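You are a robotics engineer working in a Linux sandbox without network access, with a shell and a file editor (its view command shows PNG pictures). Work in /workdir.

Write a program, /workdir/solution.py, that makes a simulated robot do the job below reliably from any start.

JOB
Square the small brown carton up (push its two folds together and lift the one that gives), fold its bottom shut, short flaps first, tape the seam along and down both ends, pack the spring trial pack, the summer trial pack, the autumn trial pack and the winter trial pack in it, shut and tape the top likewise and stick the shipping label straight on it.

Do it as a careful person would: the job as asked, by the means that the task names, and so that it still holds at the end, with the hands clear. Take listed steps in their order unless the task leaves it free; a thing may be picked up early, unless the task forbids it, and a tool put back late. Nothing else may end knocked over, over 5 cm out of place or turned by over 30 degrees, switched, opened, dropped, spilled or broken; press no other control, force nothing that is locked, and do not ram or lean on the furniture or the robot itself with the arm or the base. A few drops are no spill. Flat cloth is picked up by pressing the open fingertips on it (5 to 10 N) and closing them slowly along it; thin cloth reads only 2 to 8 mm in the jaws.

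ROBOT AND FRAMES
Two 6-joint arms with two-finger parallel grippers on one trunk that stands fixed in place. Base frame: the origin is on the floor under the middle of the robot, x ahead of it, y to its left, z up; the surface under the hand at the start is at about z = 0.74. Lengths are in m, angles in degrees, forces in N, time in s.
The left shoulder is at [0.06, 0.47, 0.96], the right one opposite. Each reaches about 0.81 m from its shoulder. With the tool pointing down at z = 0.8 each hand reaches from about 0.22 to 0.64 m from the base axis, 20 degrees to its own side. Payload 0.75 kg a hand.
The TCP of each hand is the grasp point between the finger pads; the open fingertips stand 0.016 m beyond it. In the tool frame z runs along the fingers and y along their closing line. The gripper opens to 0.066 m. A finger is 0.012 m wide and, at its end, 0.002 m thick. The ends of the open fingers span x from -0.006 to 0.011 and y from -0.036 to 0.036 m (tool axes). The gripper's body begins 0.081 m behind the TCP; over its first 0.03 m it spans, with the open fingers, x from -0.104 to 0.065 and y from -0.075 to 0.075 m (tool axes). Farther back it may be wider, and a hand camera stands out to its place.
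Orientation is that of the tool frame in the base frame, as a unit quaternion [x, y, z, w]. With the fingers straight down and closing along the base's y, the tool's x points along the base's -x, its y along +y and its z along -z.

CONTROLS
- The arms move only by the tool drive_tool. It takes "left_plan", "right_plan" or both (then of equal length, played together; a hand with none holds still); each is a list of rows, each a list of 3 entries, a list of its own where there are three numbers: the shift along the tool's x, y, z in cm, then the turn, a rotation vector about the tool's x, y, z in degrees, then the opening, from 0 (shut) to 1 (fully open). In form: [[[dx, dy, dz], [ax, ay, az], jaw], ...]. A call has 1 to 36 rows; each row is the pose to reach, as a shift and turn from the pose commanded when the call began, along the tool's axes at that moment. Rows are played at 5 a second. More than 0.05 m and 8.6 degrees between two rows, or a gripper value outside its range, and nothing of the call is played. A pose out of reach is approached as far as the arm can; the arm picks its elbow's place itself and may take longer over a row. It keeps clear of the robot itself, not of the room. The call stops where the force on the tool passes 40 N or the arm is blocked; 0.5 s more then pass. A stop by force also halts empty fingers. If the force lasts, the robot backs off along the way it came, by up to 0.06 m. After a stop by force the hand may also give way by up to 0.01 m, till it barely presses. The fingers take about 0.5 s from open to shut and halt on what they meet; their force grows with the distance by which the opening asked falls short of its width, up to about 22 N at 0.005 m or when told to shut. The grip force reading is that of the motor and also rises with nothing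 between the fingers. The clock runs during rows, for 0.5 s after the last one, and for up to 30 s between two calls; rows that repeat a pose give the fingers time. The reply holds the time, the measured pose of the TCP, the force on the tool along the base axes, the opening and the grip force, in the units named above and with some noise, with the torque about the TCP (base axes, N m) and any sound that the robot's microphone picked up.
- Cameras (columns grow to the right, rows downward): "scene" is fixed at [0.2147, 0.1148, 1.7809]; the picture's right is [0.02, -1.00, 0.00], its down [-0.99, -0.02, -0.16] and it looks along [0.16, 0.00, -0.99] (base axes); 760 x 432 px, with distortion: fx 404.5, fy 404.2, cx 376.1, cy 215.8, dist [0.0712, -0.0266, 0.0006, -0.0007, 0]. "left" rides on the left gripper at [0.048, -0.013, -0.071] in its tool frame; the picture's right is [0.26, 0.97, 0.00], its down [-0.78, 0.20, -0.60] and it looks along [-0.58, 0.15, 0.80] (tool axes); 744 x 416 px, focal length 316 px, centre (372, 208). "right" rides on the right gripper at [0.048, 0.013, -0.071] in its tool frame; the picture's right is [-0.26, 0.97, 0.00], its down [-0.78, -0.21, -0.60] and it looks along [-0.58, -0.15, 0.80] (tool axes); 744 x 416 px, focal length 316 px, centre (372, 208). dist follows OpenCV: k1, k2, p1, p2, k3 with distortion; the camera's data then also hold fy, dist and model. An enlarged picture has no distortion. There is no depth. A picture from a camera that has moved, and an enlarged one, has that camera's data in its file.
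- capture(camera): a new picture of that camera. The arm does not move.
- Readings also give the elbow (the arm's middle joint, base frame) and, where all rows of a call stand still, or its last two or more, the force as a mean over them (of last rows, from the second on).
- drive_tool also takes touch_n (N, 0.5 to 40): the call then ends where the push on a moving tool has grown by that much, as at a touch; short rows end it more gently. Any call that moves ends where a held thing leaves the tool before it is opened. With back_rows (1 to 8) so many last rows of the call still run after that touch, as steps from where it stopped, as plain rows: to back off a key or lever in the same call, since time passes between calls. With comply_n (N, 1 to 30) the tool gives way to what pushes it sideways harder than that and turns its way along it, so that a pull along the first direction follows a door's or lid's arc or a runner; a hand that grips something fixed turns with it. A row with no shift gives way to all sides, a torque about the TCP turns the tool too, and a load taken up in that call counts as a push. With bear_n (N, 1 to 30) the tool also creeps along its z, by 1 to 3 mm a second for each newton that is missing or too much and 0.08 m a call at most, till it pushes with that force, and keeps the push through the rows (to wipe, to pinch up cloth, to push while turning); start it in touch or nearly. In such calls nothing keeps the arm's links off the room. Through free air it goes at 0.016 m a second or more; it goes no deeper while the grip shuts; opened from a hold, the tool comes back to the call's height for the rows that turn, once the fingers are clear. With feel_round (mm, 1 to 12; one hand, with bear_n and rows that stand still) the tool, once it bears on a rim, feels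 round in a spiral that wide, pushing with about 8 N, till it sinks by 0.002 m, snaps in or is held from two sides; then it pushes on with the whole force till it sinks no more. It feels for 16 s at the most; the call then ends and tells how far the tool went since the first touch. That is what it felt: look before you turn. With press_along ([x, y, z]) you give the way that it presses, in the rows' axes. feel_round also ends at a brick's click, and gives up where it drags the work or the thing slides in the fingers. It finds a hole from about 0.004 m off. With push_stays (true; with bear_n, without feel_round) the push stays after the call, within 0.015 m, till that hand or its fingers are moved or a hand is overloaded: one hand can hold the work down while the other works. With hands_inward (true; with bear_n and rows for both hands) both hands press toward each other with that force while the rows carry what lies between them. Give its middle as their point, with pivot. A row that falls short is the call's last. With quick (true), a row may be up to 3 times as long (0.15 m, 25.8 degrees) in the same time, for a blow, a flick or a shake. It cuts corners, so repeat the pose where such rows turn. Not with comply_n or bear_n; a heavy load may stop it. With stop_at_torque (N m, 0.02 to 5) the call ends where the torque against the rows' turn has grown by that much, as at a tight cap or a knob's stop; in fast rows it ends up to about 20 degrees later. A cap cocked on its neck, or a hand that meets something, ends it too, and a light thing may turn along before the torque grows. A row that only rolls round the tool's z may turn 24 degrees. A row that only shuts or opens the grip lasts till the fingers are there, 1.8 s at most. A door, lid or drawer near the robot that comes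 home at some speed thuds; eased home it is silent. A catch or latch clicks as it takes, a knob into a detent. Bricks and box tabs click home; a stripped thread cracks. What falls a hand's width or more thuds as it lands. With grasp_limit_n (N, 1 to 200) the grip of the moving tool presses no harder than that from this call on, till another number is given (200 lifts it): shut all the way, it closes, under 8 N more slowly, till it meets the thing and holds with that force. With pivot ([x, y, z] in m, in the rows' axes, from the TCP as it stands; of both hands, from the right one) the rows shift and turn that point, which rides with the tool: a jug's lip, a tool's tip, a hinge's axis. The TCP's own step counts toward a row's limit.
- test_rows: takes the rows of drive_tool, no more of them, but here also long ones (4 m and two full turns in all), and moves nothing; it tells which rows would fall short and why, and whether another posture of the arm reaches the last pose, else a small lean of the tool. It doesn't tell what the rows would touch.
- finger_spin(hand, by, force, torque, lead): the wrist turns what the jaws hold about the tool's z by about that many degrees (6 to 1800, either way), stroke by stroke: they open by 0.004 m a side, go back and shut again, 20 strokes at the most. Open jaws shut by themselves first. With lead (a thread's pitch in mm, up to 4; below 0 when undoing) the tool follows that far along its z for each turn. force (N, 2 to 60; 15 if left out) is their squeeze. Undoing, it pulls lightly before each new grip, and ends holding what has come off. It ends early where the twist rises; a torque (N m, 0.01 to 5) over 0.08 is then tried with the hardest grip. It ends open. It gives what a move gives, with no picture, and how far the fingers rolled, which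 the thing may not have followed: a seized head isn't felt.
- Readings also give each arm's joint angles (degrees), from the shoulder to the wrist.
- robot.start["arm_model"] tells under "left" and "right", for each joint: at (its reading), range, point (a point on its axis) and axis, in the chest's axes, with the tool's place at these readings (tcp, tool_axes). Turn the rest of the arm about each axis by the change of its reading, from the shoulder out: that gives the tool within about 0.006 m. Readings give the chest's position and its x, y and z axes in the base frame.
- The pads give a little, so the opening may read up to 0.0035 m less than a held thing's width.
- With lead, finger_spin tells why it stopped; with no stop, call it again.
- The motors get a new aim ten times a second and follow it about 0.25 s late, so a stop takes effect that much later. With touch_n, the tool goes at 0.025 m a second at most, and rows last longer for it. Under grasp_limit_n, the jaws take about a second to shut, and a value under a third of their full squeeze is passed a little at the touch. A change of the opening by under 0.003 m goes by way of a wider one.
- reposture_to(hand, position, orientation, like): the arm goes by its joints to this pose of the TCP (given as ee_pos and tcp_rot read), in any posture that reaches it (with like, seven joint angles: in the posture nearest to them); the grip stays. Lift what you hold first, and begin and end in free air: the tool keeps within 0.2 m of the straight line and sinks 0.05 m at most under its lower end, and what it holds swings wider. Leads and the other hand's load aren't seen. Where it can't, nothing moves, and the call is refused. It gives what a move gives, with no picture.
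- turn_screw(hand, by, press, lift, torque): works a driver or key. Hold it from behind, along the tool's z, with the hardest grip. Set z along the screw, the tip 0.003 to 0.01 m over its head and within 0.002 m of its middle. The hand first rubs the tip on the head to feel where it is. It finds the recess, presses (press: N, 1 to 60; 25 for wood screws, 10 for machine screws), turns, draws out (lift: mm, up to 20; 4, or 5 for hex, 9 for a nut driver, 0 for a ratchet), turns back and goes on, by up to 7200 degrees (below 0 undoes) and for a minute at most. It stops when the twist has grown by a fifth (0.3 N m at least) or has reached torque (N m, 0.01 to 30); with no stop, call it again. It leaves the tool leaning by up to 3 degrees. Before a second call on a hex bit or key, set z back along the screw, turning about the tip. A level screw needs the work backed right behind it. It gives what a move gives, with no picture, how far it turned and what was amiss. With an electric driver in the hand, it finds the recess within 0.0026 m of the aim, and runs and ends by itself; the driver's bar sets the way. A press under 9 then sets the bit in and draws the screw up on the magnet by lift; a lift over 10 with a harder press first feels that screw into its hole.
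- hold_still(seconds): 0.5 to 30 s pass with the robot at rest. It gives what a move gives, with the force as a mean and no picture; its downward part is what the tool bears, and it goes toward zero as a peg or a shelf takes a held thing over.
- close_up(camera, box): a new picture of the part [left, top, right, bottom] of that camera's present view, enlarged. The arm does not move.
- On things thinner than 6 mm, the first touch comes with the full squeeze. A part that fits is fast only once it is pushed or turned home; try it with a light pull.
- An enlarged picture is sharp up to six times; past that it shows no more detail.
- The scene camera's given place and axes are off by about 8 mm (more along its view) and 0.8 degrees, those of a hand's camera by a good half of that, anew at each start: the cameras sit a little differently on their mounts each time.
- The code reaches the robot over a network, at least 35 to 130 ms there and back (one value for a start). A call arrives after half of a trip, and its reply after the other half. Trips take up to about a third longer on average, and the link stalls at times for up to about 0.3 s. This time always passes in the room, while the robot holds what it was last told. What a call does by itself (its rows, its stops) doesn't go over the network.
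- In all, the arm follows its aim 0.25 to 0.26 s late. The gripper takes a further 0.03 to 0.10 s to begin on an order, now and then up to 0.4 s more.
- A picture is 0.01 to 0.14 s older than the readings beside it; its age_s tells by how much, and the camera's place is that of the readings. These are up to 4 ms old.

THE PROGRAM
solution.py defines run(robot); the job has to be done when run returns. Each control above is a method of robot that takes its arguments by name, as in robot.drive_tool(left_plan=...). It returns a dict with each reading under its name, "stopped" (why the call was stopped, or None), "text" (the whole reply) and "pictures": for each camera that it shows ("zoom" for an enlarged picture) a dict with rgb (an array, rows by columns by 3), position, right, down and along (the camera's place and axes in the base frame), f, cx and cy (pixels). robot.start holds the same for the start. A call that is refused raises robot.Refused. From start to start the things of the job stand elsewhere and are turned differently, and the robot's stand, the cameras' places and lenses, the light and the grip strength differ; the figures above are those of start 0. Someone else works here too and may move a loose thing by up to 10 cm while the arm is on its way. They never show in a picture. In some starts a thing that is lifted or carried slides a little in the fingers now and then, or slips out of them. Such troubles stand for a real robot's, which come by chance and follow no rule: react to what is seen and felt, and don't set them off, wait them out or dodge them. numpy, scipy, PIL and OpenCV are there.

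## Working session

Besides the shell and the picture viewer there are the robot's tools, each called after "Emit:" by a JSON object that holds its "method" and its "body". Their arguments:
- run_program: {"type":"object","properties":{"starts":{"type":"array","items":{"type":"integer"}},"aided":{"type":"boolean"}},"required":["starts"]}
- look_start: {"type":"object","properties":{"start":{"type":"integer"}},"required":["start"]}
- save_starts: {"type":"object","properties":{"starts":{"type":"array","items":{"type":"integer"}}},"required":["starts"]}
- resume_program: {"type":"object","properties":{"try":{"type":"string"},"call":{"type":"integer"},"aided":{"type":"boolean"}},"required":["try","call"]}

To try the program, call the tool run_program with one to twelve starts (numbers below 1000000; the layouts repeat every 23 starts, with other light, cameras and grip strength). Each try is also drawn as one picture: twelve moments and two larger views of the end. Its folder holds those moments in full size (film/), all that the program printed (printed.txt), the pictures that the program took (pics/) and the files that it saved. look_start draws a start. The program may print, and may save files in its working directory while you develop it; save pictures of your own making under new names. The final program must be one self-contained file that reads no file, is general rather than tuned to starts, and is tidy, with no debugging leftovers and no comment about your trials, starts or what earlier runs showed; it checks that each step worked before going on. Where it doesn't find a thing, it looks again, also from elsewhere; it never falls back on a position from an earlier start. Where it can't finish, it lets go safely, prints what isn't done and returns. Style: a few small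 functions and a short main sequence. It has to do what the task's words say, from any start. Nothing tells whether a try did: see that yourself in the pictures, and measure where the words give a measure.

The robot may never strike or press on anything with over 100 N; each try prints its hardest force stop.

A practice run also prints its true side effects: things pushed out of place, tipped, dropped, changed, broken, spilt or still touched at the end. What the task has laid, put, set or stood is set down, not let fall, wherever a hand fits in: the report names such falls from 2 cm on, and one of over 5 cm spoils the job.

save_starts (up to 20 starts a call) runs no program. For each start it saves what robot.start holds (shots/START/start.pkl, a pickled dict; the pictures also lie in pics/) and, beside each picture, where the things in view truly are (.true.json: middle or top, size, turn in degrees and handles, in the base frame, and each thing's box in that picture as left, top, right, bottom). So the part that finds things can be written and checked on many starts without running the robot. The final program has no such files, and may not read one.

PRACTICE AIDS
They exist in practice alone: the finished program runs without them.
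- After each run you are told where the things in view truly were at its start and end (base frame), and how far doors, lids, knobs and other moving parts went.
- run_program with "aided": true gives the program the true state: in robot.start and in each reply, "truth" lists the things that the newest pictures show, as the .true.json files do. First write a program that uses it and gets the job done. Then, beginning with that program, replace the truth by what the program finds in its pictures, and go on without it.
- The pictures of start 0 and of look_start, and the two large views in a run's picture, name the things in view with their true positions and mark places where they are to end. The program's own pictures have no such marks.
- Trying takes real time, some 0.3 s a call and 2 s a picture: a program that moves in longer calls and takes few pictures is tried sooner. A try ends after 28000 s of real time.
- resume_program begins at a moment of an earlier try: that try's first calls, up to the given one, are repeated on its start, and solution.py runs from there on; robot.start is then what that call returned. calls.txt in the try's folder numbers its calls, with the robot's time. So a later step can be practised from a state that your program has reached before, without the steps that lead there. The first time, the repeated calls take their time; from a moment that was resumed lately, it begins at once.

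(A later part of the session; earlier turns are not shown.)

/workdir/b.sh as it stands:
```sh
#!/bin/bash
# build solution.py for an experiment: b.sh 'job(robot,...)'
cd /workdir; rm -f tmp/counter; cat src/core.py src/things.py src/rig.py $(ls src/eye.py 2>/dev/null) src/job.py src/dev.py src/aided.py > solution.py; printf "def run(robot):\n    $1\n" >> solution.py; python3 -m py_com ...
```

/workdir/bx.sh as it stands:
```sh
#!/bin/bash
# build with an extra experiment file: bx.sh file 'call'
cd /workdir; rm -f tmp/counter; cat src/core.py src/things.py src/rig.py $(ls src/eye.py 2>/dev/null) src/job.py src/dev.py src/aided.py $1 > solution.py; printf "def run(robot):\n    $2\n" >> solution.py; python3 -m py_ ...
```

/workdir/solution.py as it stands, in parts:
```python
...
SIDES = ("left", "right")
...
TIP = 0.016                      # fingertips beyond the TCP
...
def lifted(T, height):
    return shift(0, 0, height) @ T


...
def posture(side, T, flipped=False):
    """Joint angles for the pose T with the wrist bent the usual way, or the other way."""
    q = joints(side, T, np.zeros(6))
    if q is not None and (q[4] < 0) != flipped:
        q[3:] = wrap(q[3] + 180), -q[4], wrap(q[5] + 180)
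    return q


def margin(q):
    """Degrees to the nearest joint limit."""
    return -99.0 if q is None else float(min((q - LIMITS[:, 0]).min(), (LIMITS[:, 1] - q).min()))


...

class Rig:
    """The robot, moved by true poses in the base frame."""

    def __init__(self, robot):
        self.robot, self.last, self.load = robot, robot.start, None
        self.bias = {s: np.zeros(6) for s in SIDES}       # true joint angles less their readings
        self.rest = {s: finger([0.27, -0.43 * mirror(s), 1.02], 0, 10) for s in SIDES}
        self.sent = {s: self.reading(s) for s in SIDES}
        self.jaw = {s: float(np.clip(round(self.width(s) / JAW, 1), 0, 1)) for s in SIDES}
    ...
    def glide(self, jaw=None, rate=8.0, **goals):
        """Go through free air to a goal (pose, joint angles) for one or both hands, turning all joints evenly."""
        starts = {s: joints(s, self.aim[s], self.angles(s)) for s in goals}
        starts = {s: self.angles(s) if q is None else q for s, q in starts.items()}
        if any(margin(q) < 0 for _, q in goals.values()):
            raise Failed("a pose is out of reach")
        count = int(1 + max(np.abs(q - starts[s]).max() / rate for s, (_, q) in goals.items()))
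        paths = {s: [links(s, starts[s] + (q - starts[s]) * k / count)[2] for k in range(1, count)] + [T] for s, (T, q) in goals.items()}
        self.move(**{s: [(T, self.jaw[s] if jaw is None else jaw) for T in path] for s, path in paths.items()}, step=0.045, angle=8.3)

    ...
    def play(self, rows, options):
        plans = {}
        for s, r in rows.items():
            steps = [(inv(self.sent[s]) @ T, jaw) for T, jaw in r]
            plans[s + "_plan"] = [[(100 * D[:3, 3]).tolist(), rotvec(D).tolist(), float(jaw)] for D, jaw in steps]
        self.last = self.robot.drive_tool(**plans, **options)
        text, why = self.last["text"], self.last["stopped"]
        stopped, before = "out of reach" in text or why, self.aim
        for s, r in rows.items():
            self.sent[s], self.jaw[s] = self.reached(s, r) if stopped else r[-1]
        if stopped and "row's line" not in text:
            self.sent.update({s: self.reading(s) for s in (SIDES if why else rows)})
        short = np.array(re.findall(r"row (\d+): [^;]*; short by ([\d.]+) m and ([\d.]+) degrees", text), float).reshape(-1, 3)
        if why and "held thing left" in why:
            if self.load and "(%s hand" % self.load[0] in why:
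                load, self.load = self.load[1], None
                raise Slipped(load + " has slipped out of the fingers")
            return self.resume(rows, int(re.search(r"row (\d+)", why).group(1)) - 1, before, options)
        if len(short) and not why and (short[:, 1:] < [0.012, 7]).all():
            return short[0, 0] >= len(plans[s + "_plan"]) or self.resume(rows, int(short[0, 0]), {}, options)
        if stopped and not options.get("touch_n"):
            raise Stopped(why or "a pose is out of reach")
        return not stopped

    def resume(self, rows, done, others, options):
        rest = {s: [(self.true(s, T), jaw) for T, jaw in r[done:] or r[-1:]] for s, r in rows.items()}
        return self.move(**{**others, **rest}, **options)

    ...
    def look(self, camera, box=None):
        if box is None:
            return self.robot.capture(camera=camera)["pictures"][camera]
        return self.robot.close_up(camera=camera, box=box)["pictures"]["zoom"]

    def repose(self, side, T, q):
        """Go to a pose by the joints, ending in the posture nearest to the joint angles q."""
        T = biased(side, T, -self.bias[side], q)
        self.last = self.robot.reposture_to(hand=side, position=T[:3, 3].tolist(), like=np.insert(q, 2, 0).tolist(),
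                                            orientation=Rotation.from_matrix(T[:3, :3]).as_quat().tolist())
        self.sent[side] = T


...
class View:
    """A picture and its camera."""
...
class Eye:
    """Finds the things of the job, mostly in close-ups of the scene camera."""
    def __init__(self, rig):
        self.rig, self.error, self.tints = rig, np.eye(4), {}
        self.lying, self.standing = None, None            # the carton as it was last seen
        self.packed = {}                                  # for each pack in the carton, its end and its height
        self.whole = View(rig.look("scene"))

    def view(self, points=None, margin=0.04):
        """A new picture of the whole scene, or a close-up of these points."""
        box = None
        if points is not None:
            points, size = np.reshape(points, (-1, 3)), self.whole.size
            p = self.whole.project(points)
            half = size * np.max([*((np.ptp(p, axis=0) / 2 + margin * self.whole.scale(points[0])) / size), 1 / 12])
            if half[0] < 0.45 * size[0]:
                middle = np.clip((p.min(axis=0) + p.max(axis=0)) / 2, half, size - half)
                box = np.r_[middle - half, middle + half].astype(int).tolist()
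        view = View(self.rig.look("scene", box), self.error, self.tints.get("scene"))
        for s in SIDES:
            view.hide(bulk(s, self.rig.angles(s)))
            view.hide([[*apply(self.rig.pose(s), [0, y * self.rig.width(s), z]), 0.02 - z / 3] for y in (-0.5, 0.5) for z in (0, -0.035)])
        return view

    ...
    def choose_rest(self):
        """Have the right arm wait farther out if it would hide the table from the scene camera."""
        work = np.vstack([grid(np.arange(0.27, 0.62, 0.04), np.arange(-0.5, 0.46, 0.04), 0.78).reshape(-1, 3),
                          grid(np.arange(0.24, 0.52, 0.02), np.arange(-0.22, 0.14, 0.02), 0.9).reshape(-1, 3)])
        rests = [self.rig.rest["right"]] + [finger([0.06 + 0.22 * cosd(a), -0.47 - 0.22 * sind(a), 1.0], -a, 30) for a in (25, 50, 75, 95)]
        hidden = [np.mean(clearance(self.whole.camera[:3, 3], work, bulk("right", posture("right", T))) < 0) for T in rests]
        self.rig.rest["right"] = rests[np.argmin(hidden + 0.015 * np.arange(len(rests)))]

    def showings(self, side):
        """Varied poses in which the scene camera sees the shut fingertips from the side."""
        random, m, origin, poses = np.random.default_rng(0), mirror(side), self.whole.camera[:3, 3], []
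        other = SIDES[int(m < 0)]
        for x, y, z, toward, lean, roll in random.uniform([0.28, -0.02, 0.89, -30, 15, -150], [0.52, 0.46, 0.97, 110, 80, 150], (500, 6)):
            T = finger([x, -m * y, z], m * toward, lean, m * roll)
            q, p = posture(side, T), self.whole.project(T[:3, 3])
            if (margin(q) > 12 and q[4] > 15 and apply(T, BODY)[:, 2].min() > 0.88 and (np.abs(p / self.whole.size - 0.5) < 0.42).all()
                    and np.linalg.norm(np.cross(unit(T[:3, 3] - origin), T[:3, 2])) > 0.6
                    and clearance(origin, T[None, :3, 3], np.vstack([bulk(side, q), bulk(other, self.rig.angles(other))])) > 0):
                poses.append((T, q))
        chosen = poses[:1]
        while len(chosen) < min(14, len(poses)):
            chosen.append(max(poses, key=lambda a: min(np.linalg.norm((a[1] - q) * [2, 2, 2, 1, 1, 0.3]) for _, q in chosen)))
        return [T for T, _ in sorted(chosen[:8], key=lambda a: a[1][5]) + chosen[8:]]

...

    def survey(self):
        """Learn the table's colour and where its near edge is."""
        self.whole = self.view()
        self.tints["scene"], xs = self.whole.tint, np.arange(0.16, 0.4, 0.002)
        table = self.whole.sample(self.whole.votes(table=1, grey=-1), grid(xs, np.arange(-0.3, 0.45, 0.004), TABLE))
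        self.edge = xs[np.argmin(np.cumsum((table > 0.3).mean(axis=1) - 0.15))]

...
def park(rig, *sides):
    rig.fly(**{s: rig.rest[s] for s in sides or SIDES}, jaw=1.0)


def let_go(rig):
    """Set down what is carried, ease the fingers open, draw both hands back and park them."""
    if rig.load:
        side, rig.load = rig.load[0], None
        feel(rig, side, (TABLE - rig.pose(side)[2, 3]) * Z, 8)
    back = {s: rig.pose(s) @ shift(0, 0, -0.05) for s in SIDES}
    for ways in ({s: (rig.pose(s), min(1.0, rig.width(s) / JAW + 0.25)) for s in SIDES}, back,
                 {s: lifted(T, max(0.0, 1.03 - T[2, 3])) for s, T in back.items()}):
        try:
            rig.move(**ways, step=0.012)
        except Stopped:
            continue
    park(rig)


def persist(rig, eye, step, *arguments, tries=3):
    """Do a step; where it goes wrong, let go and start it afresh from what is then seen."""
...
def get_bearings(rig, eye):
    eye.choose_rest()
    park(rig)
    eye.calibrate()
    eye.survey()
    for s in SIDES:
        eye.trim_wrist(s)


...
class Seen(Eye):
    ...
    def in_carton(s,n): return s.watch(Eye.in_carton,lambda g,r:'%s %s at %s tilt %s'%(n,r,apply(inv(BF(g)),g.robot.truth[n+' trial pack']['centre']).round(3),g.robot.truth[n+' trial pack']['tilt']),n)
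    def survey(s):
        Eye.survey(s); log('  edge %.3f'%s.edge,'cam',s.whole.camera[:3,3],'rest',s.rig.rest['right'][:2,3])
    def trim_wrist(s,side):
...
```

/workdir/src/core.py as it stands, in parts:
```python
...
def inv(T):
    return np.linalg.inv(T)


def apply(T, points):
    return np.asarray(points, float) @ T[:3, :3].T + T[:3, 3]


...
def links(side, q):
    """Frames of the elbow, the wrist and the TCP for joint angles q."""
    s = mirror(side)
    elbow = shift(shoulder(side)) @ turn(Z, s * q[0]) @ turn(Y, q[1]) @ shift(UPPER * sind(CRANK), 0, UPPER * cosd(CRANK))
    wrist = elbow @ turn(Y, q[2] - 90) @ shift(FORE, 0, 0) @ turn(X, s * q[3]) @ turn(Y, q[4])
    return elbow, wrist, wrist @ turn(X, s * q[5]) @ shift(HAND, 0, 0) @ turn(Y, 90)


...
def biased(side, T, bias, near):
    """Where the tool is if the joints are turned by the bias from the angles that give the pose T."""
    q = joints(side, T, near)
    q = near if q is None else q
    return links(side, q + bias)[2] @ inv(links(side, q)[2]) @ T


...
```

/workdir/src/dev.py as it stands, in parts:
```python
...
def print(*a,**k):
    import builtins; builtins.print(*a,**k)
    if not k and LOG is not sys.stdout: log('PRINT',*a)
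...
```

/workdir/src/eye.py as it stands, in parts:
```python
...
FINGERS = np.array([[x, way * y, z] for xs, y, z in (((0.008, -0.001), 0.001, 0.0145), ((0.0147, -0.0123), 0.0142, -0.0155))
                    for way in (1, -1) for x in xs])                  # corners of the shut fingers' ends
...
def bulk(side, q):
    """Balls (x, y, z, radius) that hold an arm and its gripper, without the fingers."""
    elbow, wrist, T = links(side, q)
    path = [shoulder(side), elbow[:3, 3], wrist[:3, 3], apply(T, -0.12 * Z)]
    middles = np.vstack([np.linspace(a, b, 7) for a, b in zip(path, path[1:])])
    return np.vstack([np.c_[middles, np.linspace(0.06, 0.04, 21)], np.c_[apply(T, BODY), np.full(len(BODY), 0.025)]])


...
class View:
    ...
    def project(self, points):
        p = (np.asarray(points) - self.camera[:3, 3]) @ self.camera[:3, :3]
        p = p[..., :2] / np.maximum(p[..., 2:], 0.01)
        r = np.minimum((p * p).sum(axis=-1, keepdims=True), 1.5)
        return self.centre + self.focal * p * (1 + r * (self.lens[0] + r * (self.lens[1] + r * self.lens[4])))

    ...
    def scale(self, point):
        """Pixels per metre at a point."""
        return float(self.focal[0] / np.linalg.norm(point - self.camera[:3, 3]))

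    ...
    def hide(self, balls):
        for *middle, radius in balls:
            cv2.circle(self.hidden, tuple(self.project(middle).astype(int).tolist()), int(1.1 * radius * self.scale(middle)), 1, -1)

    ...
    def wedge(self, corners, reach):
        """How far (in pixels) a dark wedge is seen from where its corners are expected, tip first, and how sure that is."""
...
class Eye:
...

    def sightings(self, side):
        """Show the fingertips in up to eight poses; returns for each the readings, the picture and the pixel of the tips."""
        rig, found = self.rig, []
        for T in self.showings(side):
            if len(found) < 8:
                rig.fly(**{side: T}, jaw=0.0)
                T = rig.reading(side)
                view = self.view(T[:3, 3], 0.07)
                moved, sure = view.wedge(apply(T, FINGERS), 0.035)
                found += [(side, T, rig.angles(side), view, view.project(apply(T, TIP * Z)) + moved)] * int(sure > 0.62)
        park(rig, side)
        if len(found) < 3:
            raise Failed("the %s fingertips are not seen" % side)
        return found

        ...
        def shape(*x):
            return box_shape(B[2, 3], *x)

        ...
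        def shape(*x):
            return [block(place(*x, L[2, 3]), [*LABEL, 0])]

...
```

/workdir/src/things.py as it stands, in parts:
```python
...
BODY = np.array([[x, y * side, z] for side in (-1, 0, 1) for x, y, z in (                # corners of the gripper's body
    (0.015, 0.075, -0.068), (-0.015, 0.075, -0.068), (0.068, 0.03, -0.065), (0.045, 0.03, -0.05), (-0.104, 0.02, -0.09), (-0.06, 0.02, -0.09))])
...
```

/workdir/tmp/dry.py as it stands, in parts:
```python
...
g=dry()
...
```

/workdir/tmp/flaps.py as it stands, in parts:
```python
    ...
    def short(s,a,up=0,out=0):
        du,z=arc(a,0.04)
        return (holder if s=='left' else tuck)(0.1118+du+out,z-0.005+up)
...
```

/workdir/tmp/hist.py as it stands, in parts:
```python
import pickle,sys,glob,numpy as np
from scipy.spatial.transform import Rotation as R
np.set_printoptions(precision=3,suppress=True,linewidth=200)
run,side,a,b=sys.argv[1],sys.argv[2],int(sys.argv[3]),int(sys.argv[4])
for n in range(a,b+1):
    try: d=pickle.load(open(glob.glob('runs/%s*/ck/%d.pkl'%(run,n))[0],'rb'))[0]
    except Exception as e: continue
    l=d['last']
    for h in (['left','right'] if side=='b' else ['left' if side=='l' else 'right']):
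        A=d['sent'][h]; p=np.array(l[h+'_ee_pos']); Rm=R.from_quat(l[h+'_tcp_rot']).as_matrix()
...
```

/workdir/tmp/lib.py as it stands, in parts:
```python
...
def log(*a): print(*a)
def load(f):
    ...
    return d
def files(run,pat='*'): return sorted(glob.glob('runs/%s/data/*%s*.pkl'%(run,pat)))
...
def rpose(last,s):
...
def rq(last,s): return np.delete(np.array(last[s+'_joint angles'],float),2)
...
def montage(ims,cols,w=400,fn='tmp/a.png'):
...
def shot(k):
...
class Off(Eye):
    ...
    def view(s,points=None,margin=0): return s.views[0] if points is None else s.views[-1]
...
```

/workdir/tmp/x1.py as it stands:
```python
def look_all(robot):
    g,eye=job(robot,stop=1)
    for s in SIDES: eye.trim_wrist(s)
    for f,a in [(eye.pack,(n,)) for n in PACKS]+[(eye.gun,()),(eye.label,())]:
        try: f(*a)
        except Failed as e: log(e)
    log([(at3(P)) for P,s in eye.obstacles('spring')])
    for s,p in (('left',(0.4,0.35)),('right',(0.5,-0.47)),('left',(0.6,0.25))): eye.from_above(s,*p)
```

```bash
cd /workdir; python3 tmp/hist.py 087_start16 l 4 13;  python3 tmp/hist.py 087_start8 r 34 37; python3 tmp/hist.py 087_start1 l 9 12; cat > tmp/e11.py <<'E'
exec(open('/workdir/tmp/lib.py').read())
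for run,s,n in (('16','left',6),('8','right',36),('1','left',11),('13','left',10)):
    d=pickle.load(open('runs/087_start%s/ck/%d.pkl'%(run,n),'rb'))[0]; q=rq(d['last'],s); e,w,T=links(s,q); print(run,q,'elbow',e[:3,3],'wrist',w[:3,3],'tcp',T[:3,3],'body',apply(T,BODY).min(0),apply(T,BODY)[apply(T,BODY)[:,2].argmin()])
E
python3 tmp/e11.py
```

```text
4 l t14 [0.34  0.292 0.956] e [3. 1. 5.] [-1. -1.  1.] F [ 0. -0.  1.] w0.000 [  40  -11  164 -163   51 -131] 
5 l t14 [0.34  0.292 0.956] e [3. 1. 5.] [-1. -1.  1.] F [ 0. -0.  1.] w0.000 [  40  -11  164 -163   51 -131] 
6 l t20 [0.274 0.499 0.864] e [0. 0. 0.] [0. 0. 0.] F [ 0. -0. -3.] w0.000 [  33  -12  164  -72   48 -127] 
7 l t21 [0.275 0.499 0.865] e [1. 0. 1.] [ 0. -0.  0.] F [ 0. -0.  1.] w0.016 [  33  -12  163  -72   48 -127] 
8 l t22 [0.274 0.499 0.865] e [0. 0. 0.] [0. 0. 0.] F [ 1. -1. -3.] w0.016 [  33  -12  163  -72   48 -127] 
9 l t23 [0.274 0.499 0.865] e [0. 0. 0.] [0. 0. 0.] F [ 2.  0. -2.] w0.016 [  33  -12  163  -72   48 -127] 
10 l t24 [0.274 0.499 0.865] e [0. 0. 0.] [0. 0. 0.] F [ 2. -0. -2.] w0.016 [  33  -12  163  -72   48 -127] 
11 l t25 [0.274 0.499 0.865] e [0. 0. 0.] [0. 0. 0.] F [ 1. -0. -3.] w0.016 [  33  -12  163  -72   48 -127] 
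12 l t27 [0.274 0.5   0.866] e [0. 0. 0.] [0. 0. 0.] F [-0.  1. -2.] w0.066 [  33  -12  163  -72   49 -127] 
13 l t28 [0.274 0.5   0.866] e [0. 0. 0.] [0. 0. 0.] F [-0.  1. -1.] w0.066 [  33  -12  163  -72   49 -127] 
34 r t132 [ 0.338 -0.288  0.95 ] e [ 1.  3. -1.] [ 1.  1. -0.] F [ 2.  2. -3.] w0.000 [  41  -10  164 -163   52 -130] 
35 r t132 [ 0.338 -0.288  0.95 ] e [ 1.  3. -1.] [ 1.  1. -0.] F [ 2.  2. -3.] w0.000 [  41  -10  164 -163   52 -130] 
36 r t137 [ 0.275 -0.498  0.864] e [0. 0. 0.] [0. 0. 0.] F [ 1.  1. -3.] w0.000 [  34  -12  164  -73   48 -127] 
37 r t138 [ 0.275 -0.498  0.864] e [0. 0. 0.] [0. 0. 0.] F [ 1.  0. -2.] w0.000 [  34  -12  164  -73   48 -127] 
9 l t29 [0.339 0.29  0.95 ] e [ 2. -1. -1.] [0. 0. 0.] F [ 2. -3. -2.] w0.000 [  41  -10  164 -162   51 -132] 
10 l t35 [0.274 0.501 0.864] e [0. 0. 0.] [0. 0. 0.] F [-1.  0. -3.] w0.000 [  33  -12  164  -72   48 -127] 
11 l t36 [0.274 0.501 0.864] e [ 0. -0.  0.] [-0. -0.  0.] F [-1.  0.  0.] w0.017 [  33  -12  164  -72   48 -127] 
12 l t36 [0.274 0.501 0.865] e [0. 0. 0.] [0. 0. 0.] F [ 1.  0. -3.] w0.017 [  33  -12  163  -72   48 -127] 
16 [  33.3  -12.2  163.6  -72.5   48.3 -126.7] elbow [0.0557 0.4728 1.2659] wrist [0.1757 0.394  1.0025] tcp [0.2742 0.4997 0.8642] body [0.1429 0.4045 0.8566] [0.1965 0.4335 0.8566]
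8 [  33.6  -12.   163.6  -73.1   48.  -127.3] elbow [ 0.0566 -0.4723  1.2659] wrist [ 0.1754 -0.3933  1.002 ] tcp [ 0.2755 -0.4976  0.8637] body [ 0.1448 -0.5315  0.8562] [ 0.1962 -0.4333  0.8562]
1 [  11.2  -14.4  163.2  -74.8   56.2 -121.4] elbow [0.0434 0.4733 1.2654] wrist [0.1959 0.4431 1.0088] tcp [0.247  0.5965 0.8911] body [0.1223 0.4962 0.8695] [0.2097 0.5036 0.8695]
13 [  33.   -12.   163.5  -72.5   48.4 -126.8] elbow [0.0566 0.4722 1.2659] wrist [0.1766 0.3943 1.0022] tcp [0.2743 0.5009 0.8641] body [0.1431 0.4056 0.8564] [0.1969 0.4344 0.8564]
```

View /workdir/runs/087_start16/film.png

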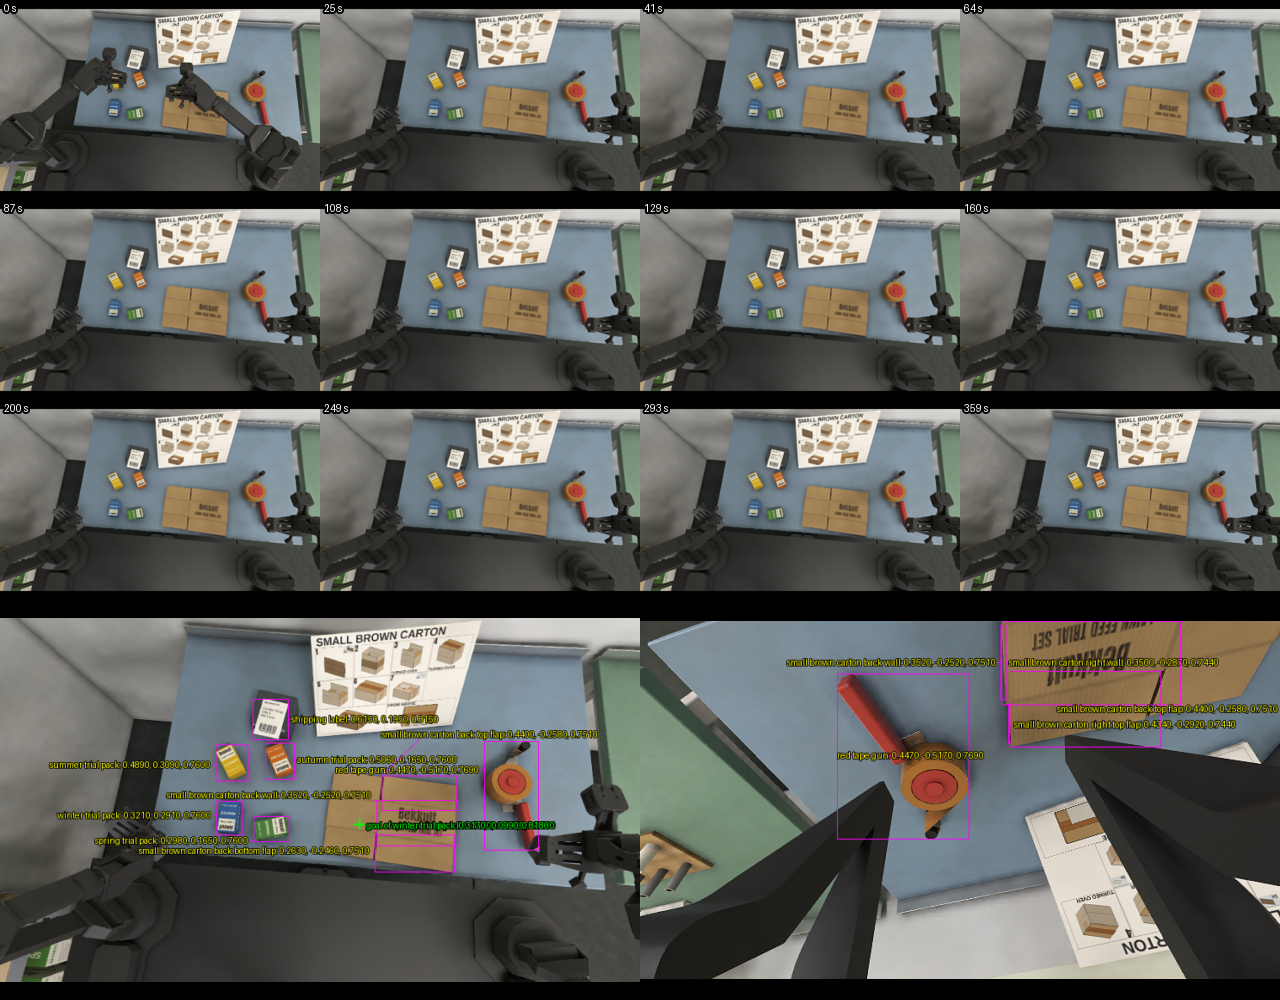

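```bash
cd /workdir; cat > tmp/ed.py <<'E'
class Ed:
    def __init__(s,name): s.f='/workdir/src/%s.py'%name; s.s=open(s.f).read()
    def sub(s,a,b):
        assert s.s.count(a)==1,(s.s.count(a),a)
        s.s=s.s.replace(a,b); return s
    def cut(s,a,b,new):
        assert s.s.count(a)==1,(s.s.count(a),a)
        i=s.s.index(a); j=s.s.index(b,i) if b else len(s.s)
        s.s=s.s[:i]+new+s.s[j:]; return s
    def save(s): open(s.f,'w').write(s.s)
E
python3 - <<'E'
exec(open('/workdir/tmp/ed.py').read())
e=Ed('rig')
e.sub('''        if len(short) and not why and (short[:, 1:] < [0.012, 7]).all():
            return short[0, 0] >= len(plans[s + "_plan"]) or self.resume(rows, int(short[0, 0]), {}, options)
''','''        if len(short) and not why and (short[:, 1:] < [0.012, 7]).all() and short[0, 0] > (len(r) > 1):
            return short[0, 0] == len(r) or self.resume(rows, int(short[0, 0]), {}, options)
''')
e.sub('''        paths = {s: [links(s, starts[s] + (q - starts[s]) * k / count)[2] for k in range(1, count)] + [T] for s, (T, q) in goals.items()}
''','''        paths = {}
        for s, (T, q) in goals.items():
            path = [links(s, p)[2] for p in np.linspace(starts[s], q, count + 1)]
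            paths[s] = [lifted(P, max(0, min(lowest(path[0]), lowest(T)) - lowest(P))) for P in path[1:-1]] + [T]
''')
e.sub('''class Rig:''','''def lowest(T):
    """Height of the lowest point of a hand."""
    return apply(T, np.vstack([BODY, TIP * Z]))[:, 2].min()


class Rig:''')
e.save()
e=Ed('eye')
e.sub('''        self.rig, self.error, self.tints = rig, np.eye(4), {}
''','''        self.rig, self.error, self.whole = rig, np.eye(4), View(rig.look("scene"))
        self.tints, self.edge = {"scene": self.whole.tint}, None
''').sub('''        self.whole = View(rig.look("scene"))

''','\n').sub('self.tints.get("scene")','self.tints["scene"]')
e.cut('    def survey(self):','        table = self.whole','''    def find_edge(self):
        """Learn where the table's near edge is."""
        self.whole, xs = self.view(), np.arange(0.16, 0.4, 0.002)
''')
e.sub('if (margin(q) > 12 and q[4] > 15 and apply(T, BODY)[:, 2].min() > 0.88','if (margin(q) > 12 and q[2] < 140 and abs(q[3]) < 100 and q[4] > 15 and lowest(T) > 0.88')
e.save()
e=Ed('job')
e.sub('eye.survey()','eye.find_edge()')
e.sub('''        except Stopped:
            continue
    park(rig)
''','''        except Stopped:
            continue
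    for s in SIDES:
        rig.repose(s, rig.rest[s], posture(s, rig.rest[s]))
    park(rig)
''')
e.save()
e=Ed('aided')
e.sub('''    def survey(s):
        Eye.survey(s)''','''    def find_edge(s):
        Eye.find_edge(s)''')
e.s+='''def guarded(f):
    import traceback
    try: f()
    except Exception as e: log('CRASH',repr(e)[:300],' < '.join('%s:%d'%(t.name,t.lineno) for t in traceback.extract_tb(e.__traceback__)[::-1][:8]))
'''
e.save()
E
sed -i 's/printf "def run(robot):\\n    $1\\n"/printf "def run(robot):\\n    guarded(lambda: $1)\\n"/' b.sh; sed -i 's/printf "def run(robot):\\n    $2\\n"/printf "def run(robot):\\n    guarded(lambda: $2)\\n"/' bx.sh
cat > tmp/e12.py <<'E'
exec(open('/workdir/tmp/lib.py').read())
import time
for k in (1,4,10,16,24,105,106,13):
    d,pic,T=shot(k); D=type('R',(),{})(); D.start=d; g=Rig(D); g.look=lambda *a:pic; e=Eye(g); t=time.time(); e.choose_rest()
    for s in SIDES: g.last[s+'_joint angles']=np.insert(posture(s,g.rest[s]),2,0)
    for s in SIDES:
        P=e.showings(s); Q=np.array([posture(s,T) for T in P[:8]]); print(k,s,len(P),Q.min(0).round(),Q.max(0).round(),'%.1f'%(time.time()-t))
E
OMP_NUM_THREADS=1 python3 tmp/e12.py; ./bx.sh tmp/x1.py 'look_all(robot)'; tail -2 solution.py
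```

```text
1 left 14 [  -8.  -13.   63.  -86.   17. -160.] [ 80.  47. 134.  92.  89. 155.] 0.6
1 right 14 [ -28.   -5.   63.  -80.   17. -160.] [ 80.  47. 136.  92.  89. 144.] 1.2
4 left 14 [ -29.  -26.   46.  -65.   35. -161.] [ 78.  54. 139.  73.  84. 162.] 0.8
4 right 14 [ -32.   -8.   40.  -86.   51. -160.] [ 80.  51. 139.  64.  88. 158.] 1.3
10 left 14 [  -8.  -26.   38.  -80.   17. -160.] [ 80.  47. 139.  92.  89. 151.] 0.8
10 right 14 [  32.  -14.   40.  -80.   35. -160.] [ 80.  51. 138. -20.  79. 145.] 1.3
16 left 14 [ -29.  -11.   76.  -91.   17. -157.] [ 76.  30. 134.  92.  89. 152.] 0.6
16 right 14 [  -8.  -11.   46.  -91.   17. -157.] [ 76.  54. 134.  92.  89. 162.] 1.1
24 left 14 [  -8.  -26.   28.  -82.   17. -160.] [ 80.  54. 139.  92.  89. 151.] 0.9
24 right 14 [  17.   -6.   28.  -78.   39. -108.] [ 78.  54. 138.  98.  88. 161.] 1.4
105 left 14 [  -8.  -26.   38.  -80.   17. -160.] [ 80.  47. 139.  92.  89. 151.] 0.8
105 right 14 [ -20.   -8.   40.  -78.   40. -148.] [ 83.  51. 138.  58.  92. 117.] 1.4
106 left 14 [ -25.  -22.   48.  -78.   17. -157.] [ 78.  47. 138.  92.  81. 161.] 0.9
106 right 14 [   7.  -13.   40.  -80.   20. -160.] [ 80.  51. 138.   3.  73. 163.] 1.5
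13 left 14 [ -28.   -1.   60.  -86.   17. -160.] [ 80.  43. 136.  92.  89. 155.] 0.5
13 right 14 [  -8.  -11.   46.  -96.   17. -157.] [ 78.  54. 138.  92.  89. 162.] 1.1
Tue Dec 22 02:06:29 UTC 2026
def run(robot):
    guarded(lambda: look_all(robot))
```

Emit:
{"method": "run_program", "body": {"starts": [10,13,16], "aided": true}}

```text
start 10: the program ran to its end; ended at 460 s after 205 calls; force stops 0; side effects: none; picture: runs/088_start10/film.png
truly, at the start (base frame, m): spring trial pack middle [0.246, 0.255, 0.76], turned -58.0 degrees; small brown carton inside top [0.272, -0.116, 0.818], turned -56.0 degrees; summer trial pack middle [0.389, 0.41, 0.76], turned -66.0 degrees; autumn trial pack middle [0.405, 0.235, 0.76], turned -62.0 degrees; winter trial pack middle [0.312, 0.11, 0.76], turned -147.0 degrees; shipping label middle [0.526, 0.193, 0.815], turned -108.0 degrees; small brown carton left wall middle [0.289, -0.062, 0.748], turned to 2.0 degrees (shut 90.0, open 0.0); small brown carton left top flap middle [0.36, -0.015, 0.748], turned to 0.0 degrees (shut 90.0, open 0.0); small brown carton front top flap middle [0.383, -0.042, 0.742], turned to 0.0 degrees (shut 90.0, open 0.0); small brown carton left bottom flap middle [0.218, -0.109, 0.748], turned to 0.0 degrees (shut 90.0, open 0.0); small brown carton front bottom flap middle [0.235, -0.14, 0.742], turned to 0.0 degrees (shut 90.0, open 0.0); small brown carton back wall middle [0.392, -0.216, 0.751], turned to 178.0 degrees (shut 90.0, open 0.0); small brown carton back top flap middle [0.466, -0.167, 0.751], turned to 0.0 degrees (shut 90.0, open 0.0); label feeder middle [0.551, 0.185, 0.777], turned -108.0 degrees; small brown carton back bottom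 flap middle [0.318, -0.265, 0.751], turned to 0.0 degrees (shut 90.0, open 0.0); small brown carton right wall middle [0.411, -0.245, 0.744], turned to 2.0 degrees (shut 90.0, open 0.0)
truly, at the end (base frame, m): spring trial pack middle [0.246, 0.255, 0.76], turned -58.0 degrees; small brown carton inside top [0.272, -0.116, 0.818], turned -56.0 degrees; summer trial pack middle [0.389, 0.41, 0.76], turned -66.0 degrees; autumn trial pack middle [0.405, 0.235, 0.76], turned -62.0 degrees; winter trial pack middle [0.312, 0.11, 0.76], turned -147.0 degrees; shipping label middle [0.526, 0.193, 0.815], turned -108.0 degrees
truly, parts that move: small brown carton left wall turns from 90 (shut) to 0 (open) degrees: 2 at the start, 2 to 2 on the way, 2 at the end; small brown carton left top flap turns from 90 (shut) to 0 (open) degrees: 0 at the start, 0 to 0 on the way, 0 at the end; small brown carton front top flap turns from 90 (shut) to 0 (open) degrees: 0 at the start, 0 to 0 on the way, 0 at the end; small brown carton left bottom flap turns from 90 (shut) to 0 (open) degrees: 0 at the start, 0 to 0 on the way, 0 at the end; small brown carton front bottom flap turns from 90 (shut) to 0 (open) degrees: 0 at the start, 0 to 0 on the way, 0 at the end; small brown carton back wall turns from 90 (shut) to 0 (open) degrees: 178 at the start, 178 to 178 on the way, 178 at the end; small brown carton back top flap turns from 90 (shut) to 0 (open) degrees: 0 at the start, 0 to 0 on the way, 0 at the end; small brown carton back bottom flap turns from 90 (shut) to 0 (open) degrees: 0 at the start, 0 to 0 on the way, 0 at the end
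get bearings: the right fingertips are not seen
get bearings: the right fingertips are not seen
get bearings: the right fingertips are not seen

start 13: the program ran to its end; ended at 218 s after 97 calls; force stops 0; side effects: none; picture: runs/088_start13/film.png
truly, at the start (base frame, m): spring trial pack middle [0.492, 0.397, 0.76], turned -111.0 degrees; small brown carton inside top [0.477, -0.011, 0.818], turned 170.0 degrees; summer trial pack middle [0.332, 0.201, 0.76], turned -103.0 degrees; autumn trial pack middle [0.311, 0.329, 0.76], turned 144.0 degrees; winter trial pack middle [0.474, 0.22, 0.76], turned -144.0 degrees; shipping label middle [0.613, 0.222, 0.815], turned -72.0 degrees; small brown carton back wall middle [0.321, -0.028, 0.751], turned to 178.0 degrees (shut 90.0, open 0.0); small brown carton back top flap middle [0.306, -0.116, 0.751], turned to 0.0 degrees (shut 90.0, open 0.0); small brown carton back bottom flap middle [0.337, 0.059, 0.751], turned to 0.0 degrees (shut 90.0, open 0.0); small brown carton front top flap middle [0.454, -0.142, 0.742], turned to 0.0 degrees (shut 90.0, open 0.0); small brown carton left wall middle [0.504, -0.061, 0.748], turned to 2.0 degrees (shut 90.0, open 0.0); small brown carton left top flap middle [0.489, -0.144, 0.748], turned to 0.0 degrees (shut 90.0, open 0.0); small brown carton front bottom flap middle [0.484, 0.033, 0.742], turned to 0.0 degrees (shut 90.0, open 0.0); small brown carton left bottom flap middle [0.518, 0.023, 0.748], turned to 0.0 degrees (shut 90.0, open 0.0); label feeder middle [0.637, 0.23, 0.777], turned -72.0 degrees
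truly, at the end (base frame, m): spring trial pack middle [0.492, 0.397, 0.76], turned -111.0 degrees; small brown carton inside top [0.477, -0.011, 0.818], turned 170.0 degrees; summer trial pack middle [0.332, 0.201, 0.76], turned -103.0 degrees; autumn trial pack middle [0.311, 0.329, 0.76], turned 144.0 degrees; winter trial pack middle [0.474, 0.22, 0.76], turned -144.0 degrees; shipping label middle [0.613, 0.222, 0.815], turned -72.0 degrees; red tape gun middle [0.482, -0.491, 0.769], turned 12.0 degrees; small brown carton back top flap middle [0.306, -0.116, 0.751], turned to 0.0 degrees (shut 90.0, open 0.0)
truly, parts that move: small brown carton back wall turns from 90 (shut) to 0 (open) degrees: 178 at the start, 178 to 178 on the way, 178 at the end; small brown carton back top flap turns from 90 (shut) to 0 (open) degrees: 0 at the start, 0 to 0 on the way, 0 at the end; small brown carton back bottom flap turns from 90 (shut) to 0 (open) degrees: 0 at the start, 0 to 0 on the way, 0 at the end; small brown carton front top flap turns from 90 (shut) to 0 (open) degrees: 0 at the start, 0 to 0 on the way, 0 at the end; small brown carton left wall turns from 90 (shut) to 0 (open) degrees: 2 at the start, 2 to 2 on the way, 2 at the end; small brown carton left top flap turns from 90 (shut) to 0 (open) degrees: 0 at the start, 0 to 0 on the way, 0 at the end; small brown carton front bottom flap turns from 90 (shut) to 0 (open) degrees: 0 at the start, 0 to 0 on the way, 0 at the end; small brown carton left bottom flap turns from 90 (shut) to 0 (open) degrees: 0 at the start, 0 to 0 on the way, 0 at the end

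start 16: the program ran to its end; ended at 179 s after 85 calls; force stops 0; side effects: none; picture: runs/088_start16/film.png
truly, at the start (base frame, m): spring trial pack middle [0.298, 0.165, 0.76], turned -164.0 degrees; small brown carton inside top [0.317, -0.099, 0.818], turned -94.0 degrees; summer trial pack middle [0.489, 0.309, 0.76], turned -56.0 degrees; autumn trial pack middle [0.506, 0.165, 0.76], turned 118.0 degrees; winter trial pack middle [0.321, 0.291, 0.76], turned 90.0 degrees; shipping label middle [0.615, 0.195, 0.815], turned -99.0 degrees; small brown carton left wall middle [0.364, -0.067, 0.748], turned to 2.0 degrees (shut 90.0, open 0.0); small brown carton left bottom flap middle [0.279, -0.062, 0.748], turned to 0.0 degrees (shut 90.0, open 0.0); small brown carton front bottom flap middle [0.273, -0.096, 0.742], turned to 0.0 degrees (shut 90.0, open 0.0); small brown carton left top flap middle [0.449, -0.073, 0.748], turned to 0.0 degrees (shut 90.0, open 0.0); small brown carton front top flap middle [0.45, -0.108, 0.742], turned to 0.0 degrees (shut 90.0, open 0.0); small brown carton back wall middle [0.352, -0.252, 0.751], turned to 178.0 degrees (shut 90.0, open 0.0); small brown carton back bottom flap middle [0.263, -0.246, 0.751], turned to 0.0 degrees (shut 90.0, open 0.0); small brown carton back top flap middle [0.44, -0.258, 0.751], turned to 0.0 degrees (shut 90.0, open 0.0); label feeder middle [0.641, 0.191, 0.777], turned -99.0 degrees; leaflet middle [0.729, -0.133, 0.873], turned -80.0 degrees
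truly, at the end (base frame, m): small brown carton middle [0.362, -0.102, 0.742], turned -94.0 degrees; spring trial pack middle [0.298, 0.165, 0.76], turned -164.0 degrees; small brown carton inside top [0.317, -0.099, 0.818], turned -94.0 degrees; summer trial pack middle [0.489, 0.309, 0.76], turned -56.0 degrees; autumn trial pack middle [0.506, 0.165, 0.76], turned 118.0 degrees; winter trial pack middle [0.321, 0.291, 0.76], turned 90.0 degrees; shipping label middle [0.615, 0.195, 0.815], turned -99.0 degrees; small brown carton right wall middle [0.35, -0.287, 0.744], turned to 2.0 degrees (shut 90.0, open 0.0); small brown carton back bottom flap middle [0.263, -0.246, 0.751], turned to 0.0 degrees (shut 90.0, open 0.0); red tape gun middle [0.447, -0.517, 0.769], turned 9.0 degrees; small brown carton back wall middle [0.352, -0.252, 0.751], turned to 178.0 degrees (shut 90.0, open 0.0); small brown carton right top flap middle [0.434, -0.292, 0.744], turned to -0.0 degrees (shut 90.0, open 0.0); small brown carton back top flap middle [0.44, -0.258, 0.751], turned to 0.0 degrees (shut 90.0, open 0.0); small brown carton front bottom flap middle [0.273, -0.096, 0.742], turned to 0.0 degrees (shut 90.0, open 0.0)
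truly, parts that move: small brown carton left wall turns from 90 (shut) to 0 (open) degrees: 2 at the start, 2 to 2 on the way, 2 at the end; small brown carton left bottom flap turns from 90 (shut) to 0 (open) degrees: 0 at the start, 0 to 0 on the way, 0 at the end; small brown carton front bottom flap turns from 90 (shut) to 0 (open) degrees: 0 at the start, 0 to 0 on the way, 0 at the end; small brown carton left top flap turns from 90 (shut) to 0 (open) degrees: 0 at the start, 0 to 0 on the way, 0 at the end; small brown carton front top flap turns from 90 (shut) to 0 (open) degrees: 0 at the start, 0 to 0 on the way, 0 at the end; small brown carton back wall turns from 90 (shut) to 0 (open) degrees: 178 at the start, 178 to 178 on the way, 178 at the end; small brown carton back bottom flap turns from 90 (shut) to 0 (open) degrees: 0 at the start, 0 to 0 on the way, 0 at the end; small brown carton back top flap turns from 90 (shut) to 0 (open) degrees: 0 at the start, 0 to 0 on the way, 0 at the end
```

```bash
cd /workdir; for k in 10 13 16; do echo "--- $k"; uniq -f3 runs/088_start$k/log.txt | cut -c1-230 | head -40; done
```

```text
--- 10
== 0 getting the bearings call 1 t 0.0
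PRINT get bearings: the right fingertips are not seen
GAVE UP getting the bearings the right fingertips are not seen
  tube #174 0.313 -0.068 -56 a2 true a2 err (3 23 -0.2) m0.95 1.4s
  trim left [ 0.0079 -0.0309  1.0315] 0.986913800239563
  bias left [ 0.  0.  0.  0.  0. -1.]
  tube #178 0.312 -0.070 -56 a4 true a2 err (3 21 -0.4) m0.96 0.2s
  trim right [-0.0409 -0.0044 -4.8274] 0.9433964490890503
  bias right [ 0.   0.   0.   0.   0.  -4.8]
  pack #183 spring 0.248 0.276 -55  err (2 21 2.8) tilt 0 m0.96 0.7s
  pack #185 summer 0.392 0.438 -64  err (3 28 2.3) tilt 0 m0.96 0.8s
  pack #187 autumn 0.408 0.260 121  err (3 25 2.6) tilt 0 m0.96 0.7s
  pack #189 winter 0.315 0.132 32  err (3 22 -0.6) tilt 0 m0.96 1.3s
  gun #193 0.448 -0.358 24 err (-11 43 1.2) m0.84 1.6s
  label #195 0.531 0.220 -18 err (5 27 0.5) m0.87 0.5s
['0.386 0.426 -106', '0.403 0.255 -100', '0.312 0.125 25', '0.545 0.220 -18']
--- 13
== 0 getting the bearings call 1 t 0.0
  cal 12 0.46 1.2
  edge 0.200 cam [0.0495 0.3106 2.1648] rest [ 0.2672 -0.43  ]
  tube #60 0.466 -0.048 170 a6 true a2 err (-3 8 0.1) m0.98 1.9s
  trim left [-0.0057 -0.0058 -2.2463] 0.970335841178894
  bias left [ 1.4 -0.1  0.2 -4.5  0.6  2.2]
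  tube #64 0.466 -0.048 170 a5 true a2 err (-3 8 0.2) m0.98 0.4s
  trim right [-0.0013 -0.0001  4.2175] 0.9776501655578613
  bias right [-0.5 -0.2  0.   3.1 -0.7  4.2]
FINISHED call 67 t 186.5
  tube #68 0.466 -0.048 170 a5 true a2 err (-3 7 -0.0) m0.98 0.4s
  trim left [ 0.0004 -0.0018 -0.2921] 0.9705021381378174
  bias left [ 1.4 -0.1  0.2 -4.5  0.6  2.5]
  tube #72 0.466 -0.048 170 a5 true a2 err (-3 7 0.0) m0.98 0.4s
  trim right [ 0.0108 -0.0087  0.476 ] 0.9766779541969299
  bias right [-0.5 -0.2  0.   3.1 -0.7  4.7]
  pack #77 spring 0.488 0.404 69  err (-4 7 -0.1) tilt 0 m0.98 0.8s
  pack #79 summer 0.328 0.207 77  err (-4 6 0.0) tilt 0 m0.98 0.7s
  pack #81 autumn 0.307 0.334 -41 [0.04  0.09  0.052] err (-4 5 -5.2) tilt 0 m0.98 1.3s
  pack #83 winter 0.470 0.226 36  err (-4 6 0.2) tilt 0 m0.98 1.6s
  gun #85 0.517 -0.468 13 err (1 8 1.5) m0.95 1.1s
  label #87 0.610 0.229 19 err (-3 7 0.7) m0.92 0.5s
['0.329 0.208 77', '0.315 0.352 152', '0.471 0.226 32', '0.625 0.232 18']
--- 16
== 0 getting the bearings call 1 t 0.0
  cal 16 0.59 2.0
  edge 0.206 cam [0.1595 0.0128 1.7513] rest [ 0.2672 -0.43  ]
  tube #48 0.362 -0.101 -94 a0 true a2 err (0 1 0.3) m0.97 1.8s
  trim left [ 0.0069 -0.0085  1.2195] 0.9594797492027283
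  bias left [ 0.6 -0.1 -0.1 -1.7 -0.4 -1.2]
  tube #52 0.362 -0.102 -94 a0 true a2 err (0 0 0.2) m0.97 0.4s
  trim right [ 0.0098  0.0024 -2.4524] 0.9681111574172974
  bias right [-0.8 -0.2 -0.3  2.3  0.5 -2.5]
FINISHED call 55 t 145.9
  tube #56 0.362 -0.102 -94 a0 true a2 err (0 0 0.2) m0.97 0.3s
  trim left [ 0.002  -0.0094  0.6812] 0.9623404741287231
  bias left [ 0.6 -0.1 -0.1 -1.7 -0.4 -1.9]
  tube #60 0.362 -0.102 -94 a0 true a2 err (0 0 0.4) m0.97 0.3s
  trim right [ 0.0026  0.0092 -0.391 ] 0.9706196188926697
  bias right [-0.8 -0.2 -0.3  2.3  0.5 -2.8]
  pack #65 spring 0.299 0.168 16  err (1 3 -0.0) tilt 0 m0.97 0.9s
  pack #67 summer 0.491 0.311 124  err (2 2 -0.1) tilt 0 m0.97 1.1s
  pack #69 autumn 0.507 0.167 118  err (1 2 -0.1) tilt 0 m0.97 1.2s
  pack #71 winter 0.322 0.293 89  err (1 2 -0.7) tilt 0 m0.97 1.7s
  gun #73 0.480 -0.502 10 err (-1 1 1.1) m0.95 1.4s
  label #75 0.617 0.197 -9 err (2 2 0.1) m0.94 0.8s
['0.491 0.312 126', '0.509 0.169 118', '0.324 0.294 94', '0.630 0.194 -9']
```

```bash
cd /workdir; cat >> tmp/lib.py <<'E'
def getview(d):
    """the View as the program had it"""
    e=d['eye']; cam=d['camera']
    if cam=='scene':
        v=View(d['pic'],e['error'],e['tints']['scene'])
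        for s in SIDES:
            T=biased(s,rpose(d['last'],s),d['bias'][s],rq(d['last'],s))
            v.hide(bulk(s,rq(d['last'],s))); v.hide([[*apply(T,[0,y*d['last'][s+'_gripper_width'],z]),0.02-z/3] for y in(-.5,.5) for z in(0,-0.035)])
    else:
        R=rpose(d['last'],cam); v=View(d['pic'],biased(cam,R,d['bias'][cam],rq(d['last'],cam))@inv(R),e['tints'].get(cam)); v.hidden[:]=1
    return v
E
cat > tmp/e13.py <<'E'
exec(open('/workdir/tmp/lib.py').read())
ims=[]
for run,a,b in eval(sys.argv[1]):
    for f in files(run,'sightings')[a:b]:
        d=load(f); s='left' if d['last']['left_gripper_width']<0.01 else 'right'; T=rpose(d['last'],s); v=getview(d)
        m,sure=v.wedge(apply(T,FINGERS),0.035); im=v.rgb.copy()
        for k,c in((0,(0,255,0)),(1,(255,0,255))): cv2.polylines(im,[cv2.convexHull(np.int32((v.project(apply(T,FINGERS))+k*m)*16))],True,c,1,cv2.LINE_AA,4)
        cv2.putText(im,'%s %s %.2f %.0fmm'%(run[-2:],s[0],sure,1000*np.linalg.norm(m)/v.scale(T[:3,3])),(150,50),0,1.2,(255,255,0),3); h,w=im.shape[:2]; ims.append(im[:,w//2-h*5//9:w//2+h*5//9])
montage(ims,6,250)
E
python3 tmp/e13.py "[('088_start10',8,24),('088_start13',0,14)]"
```

```text
(no output)
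```

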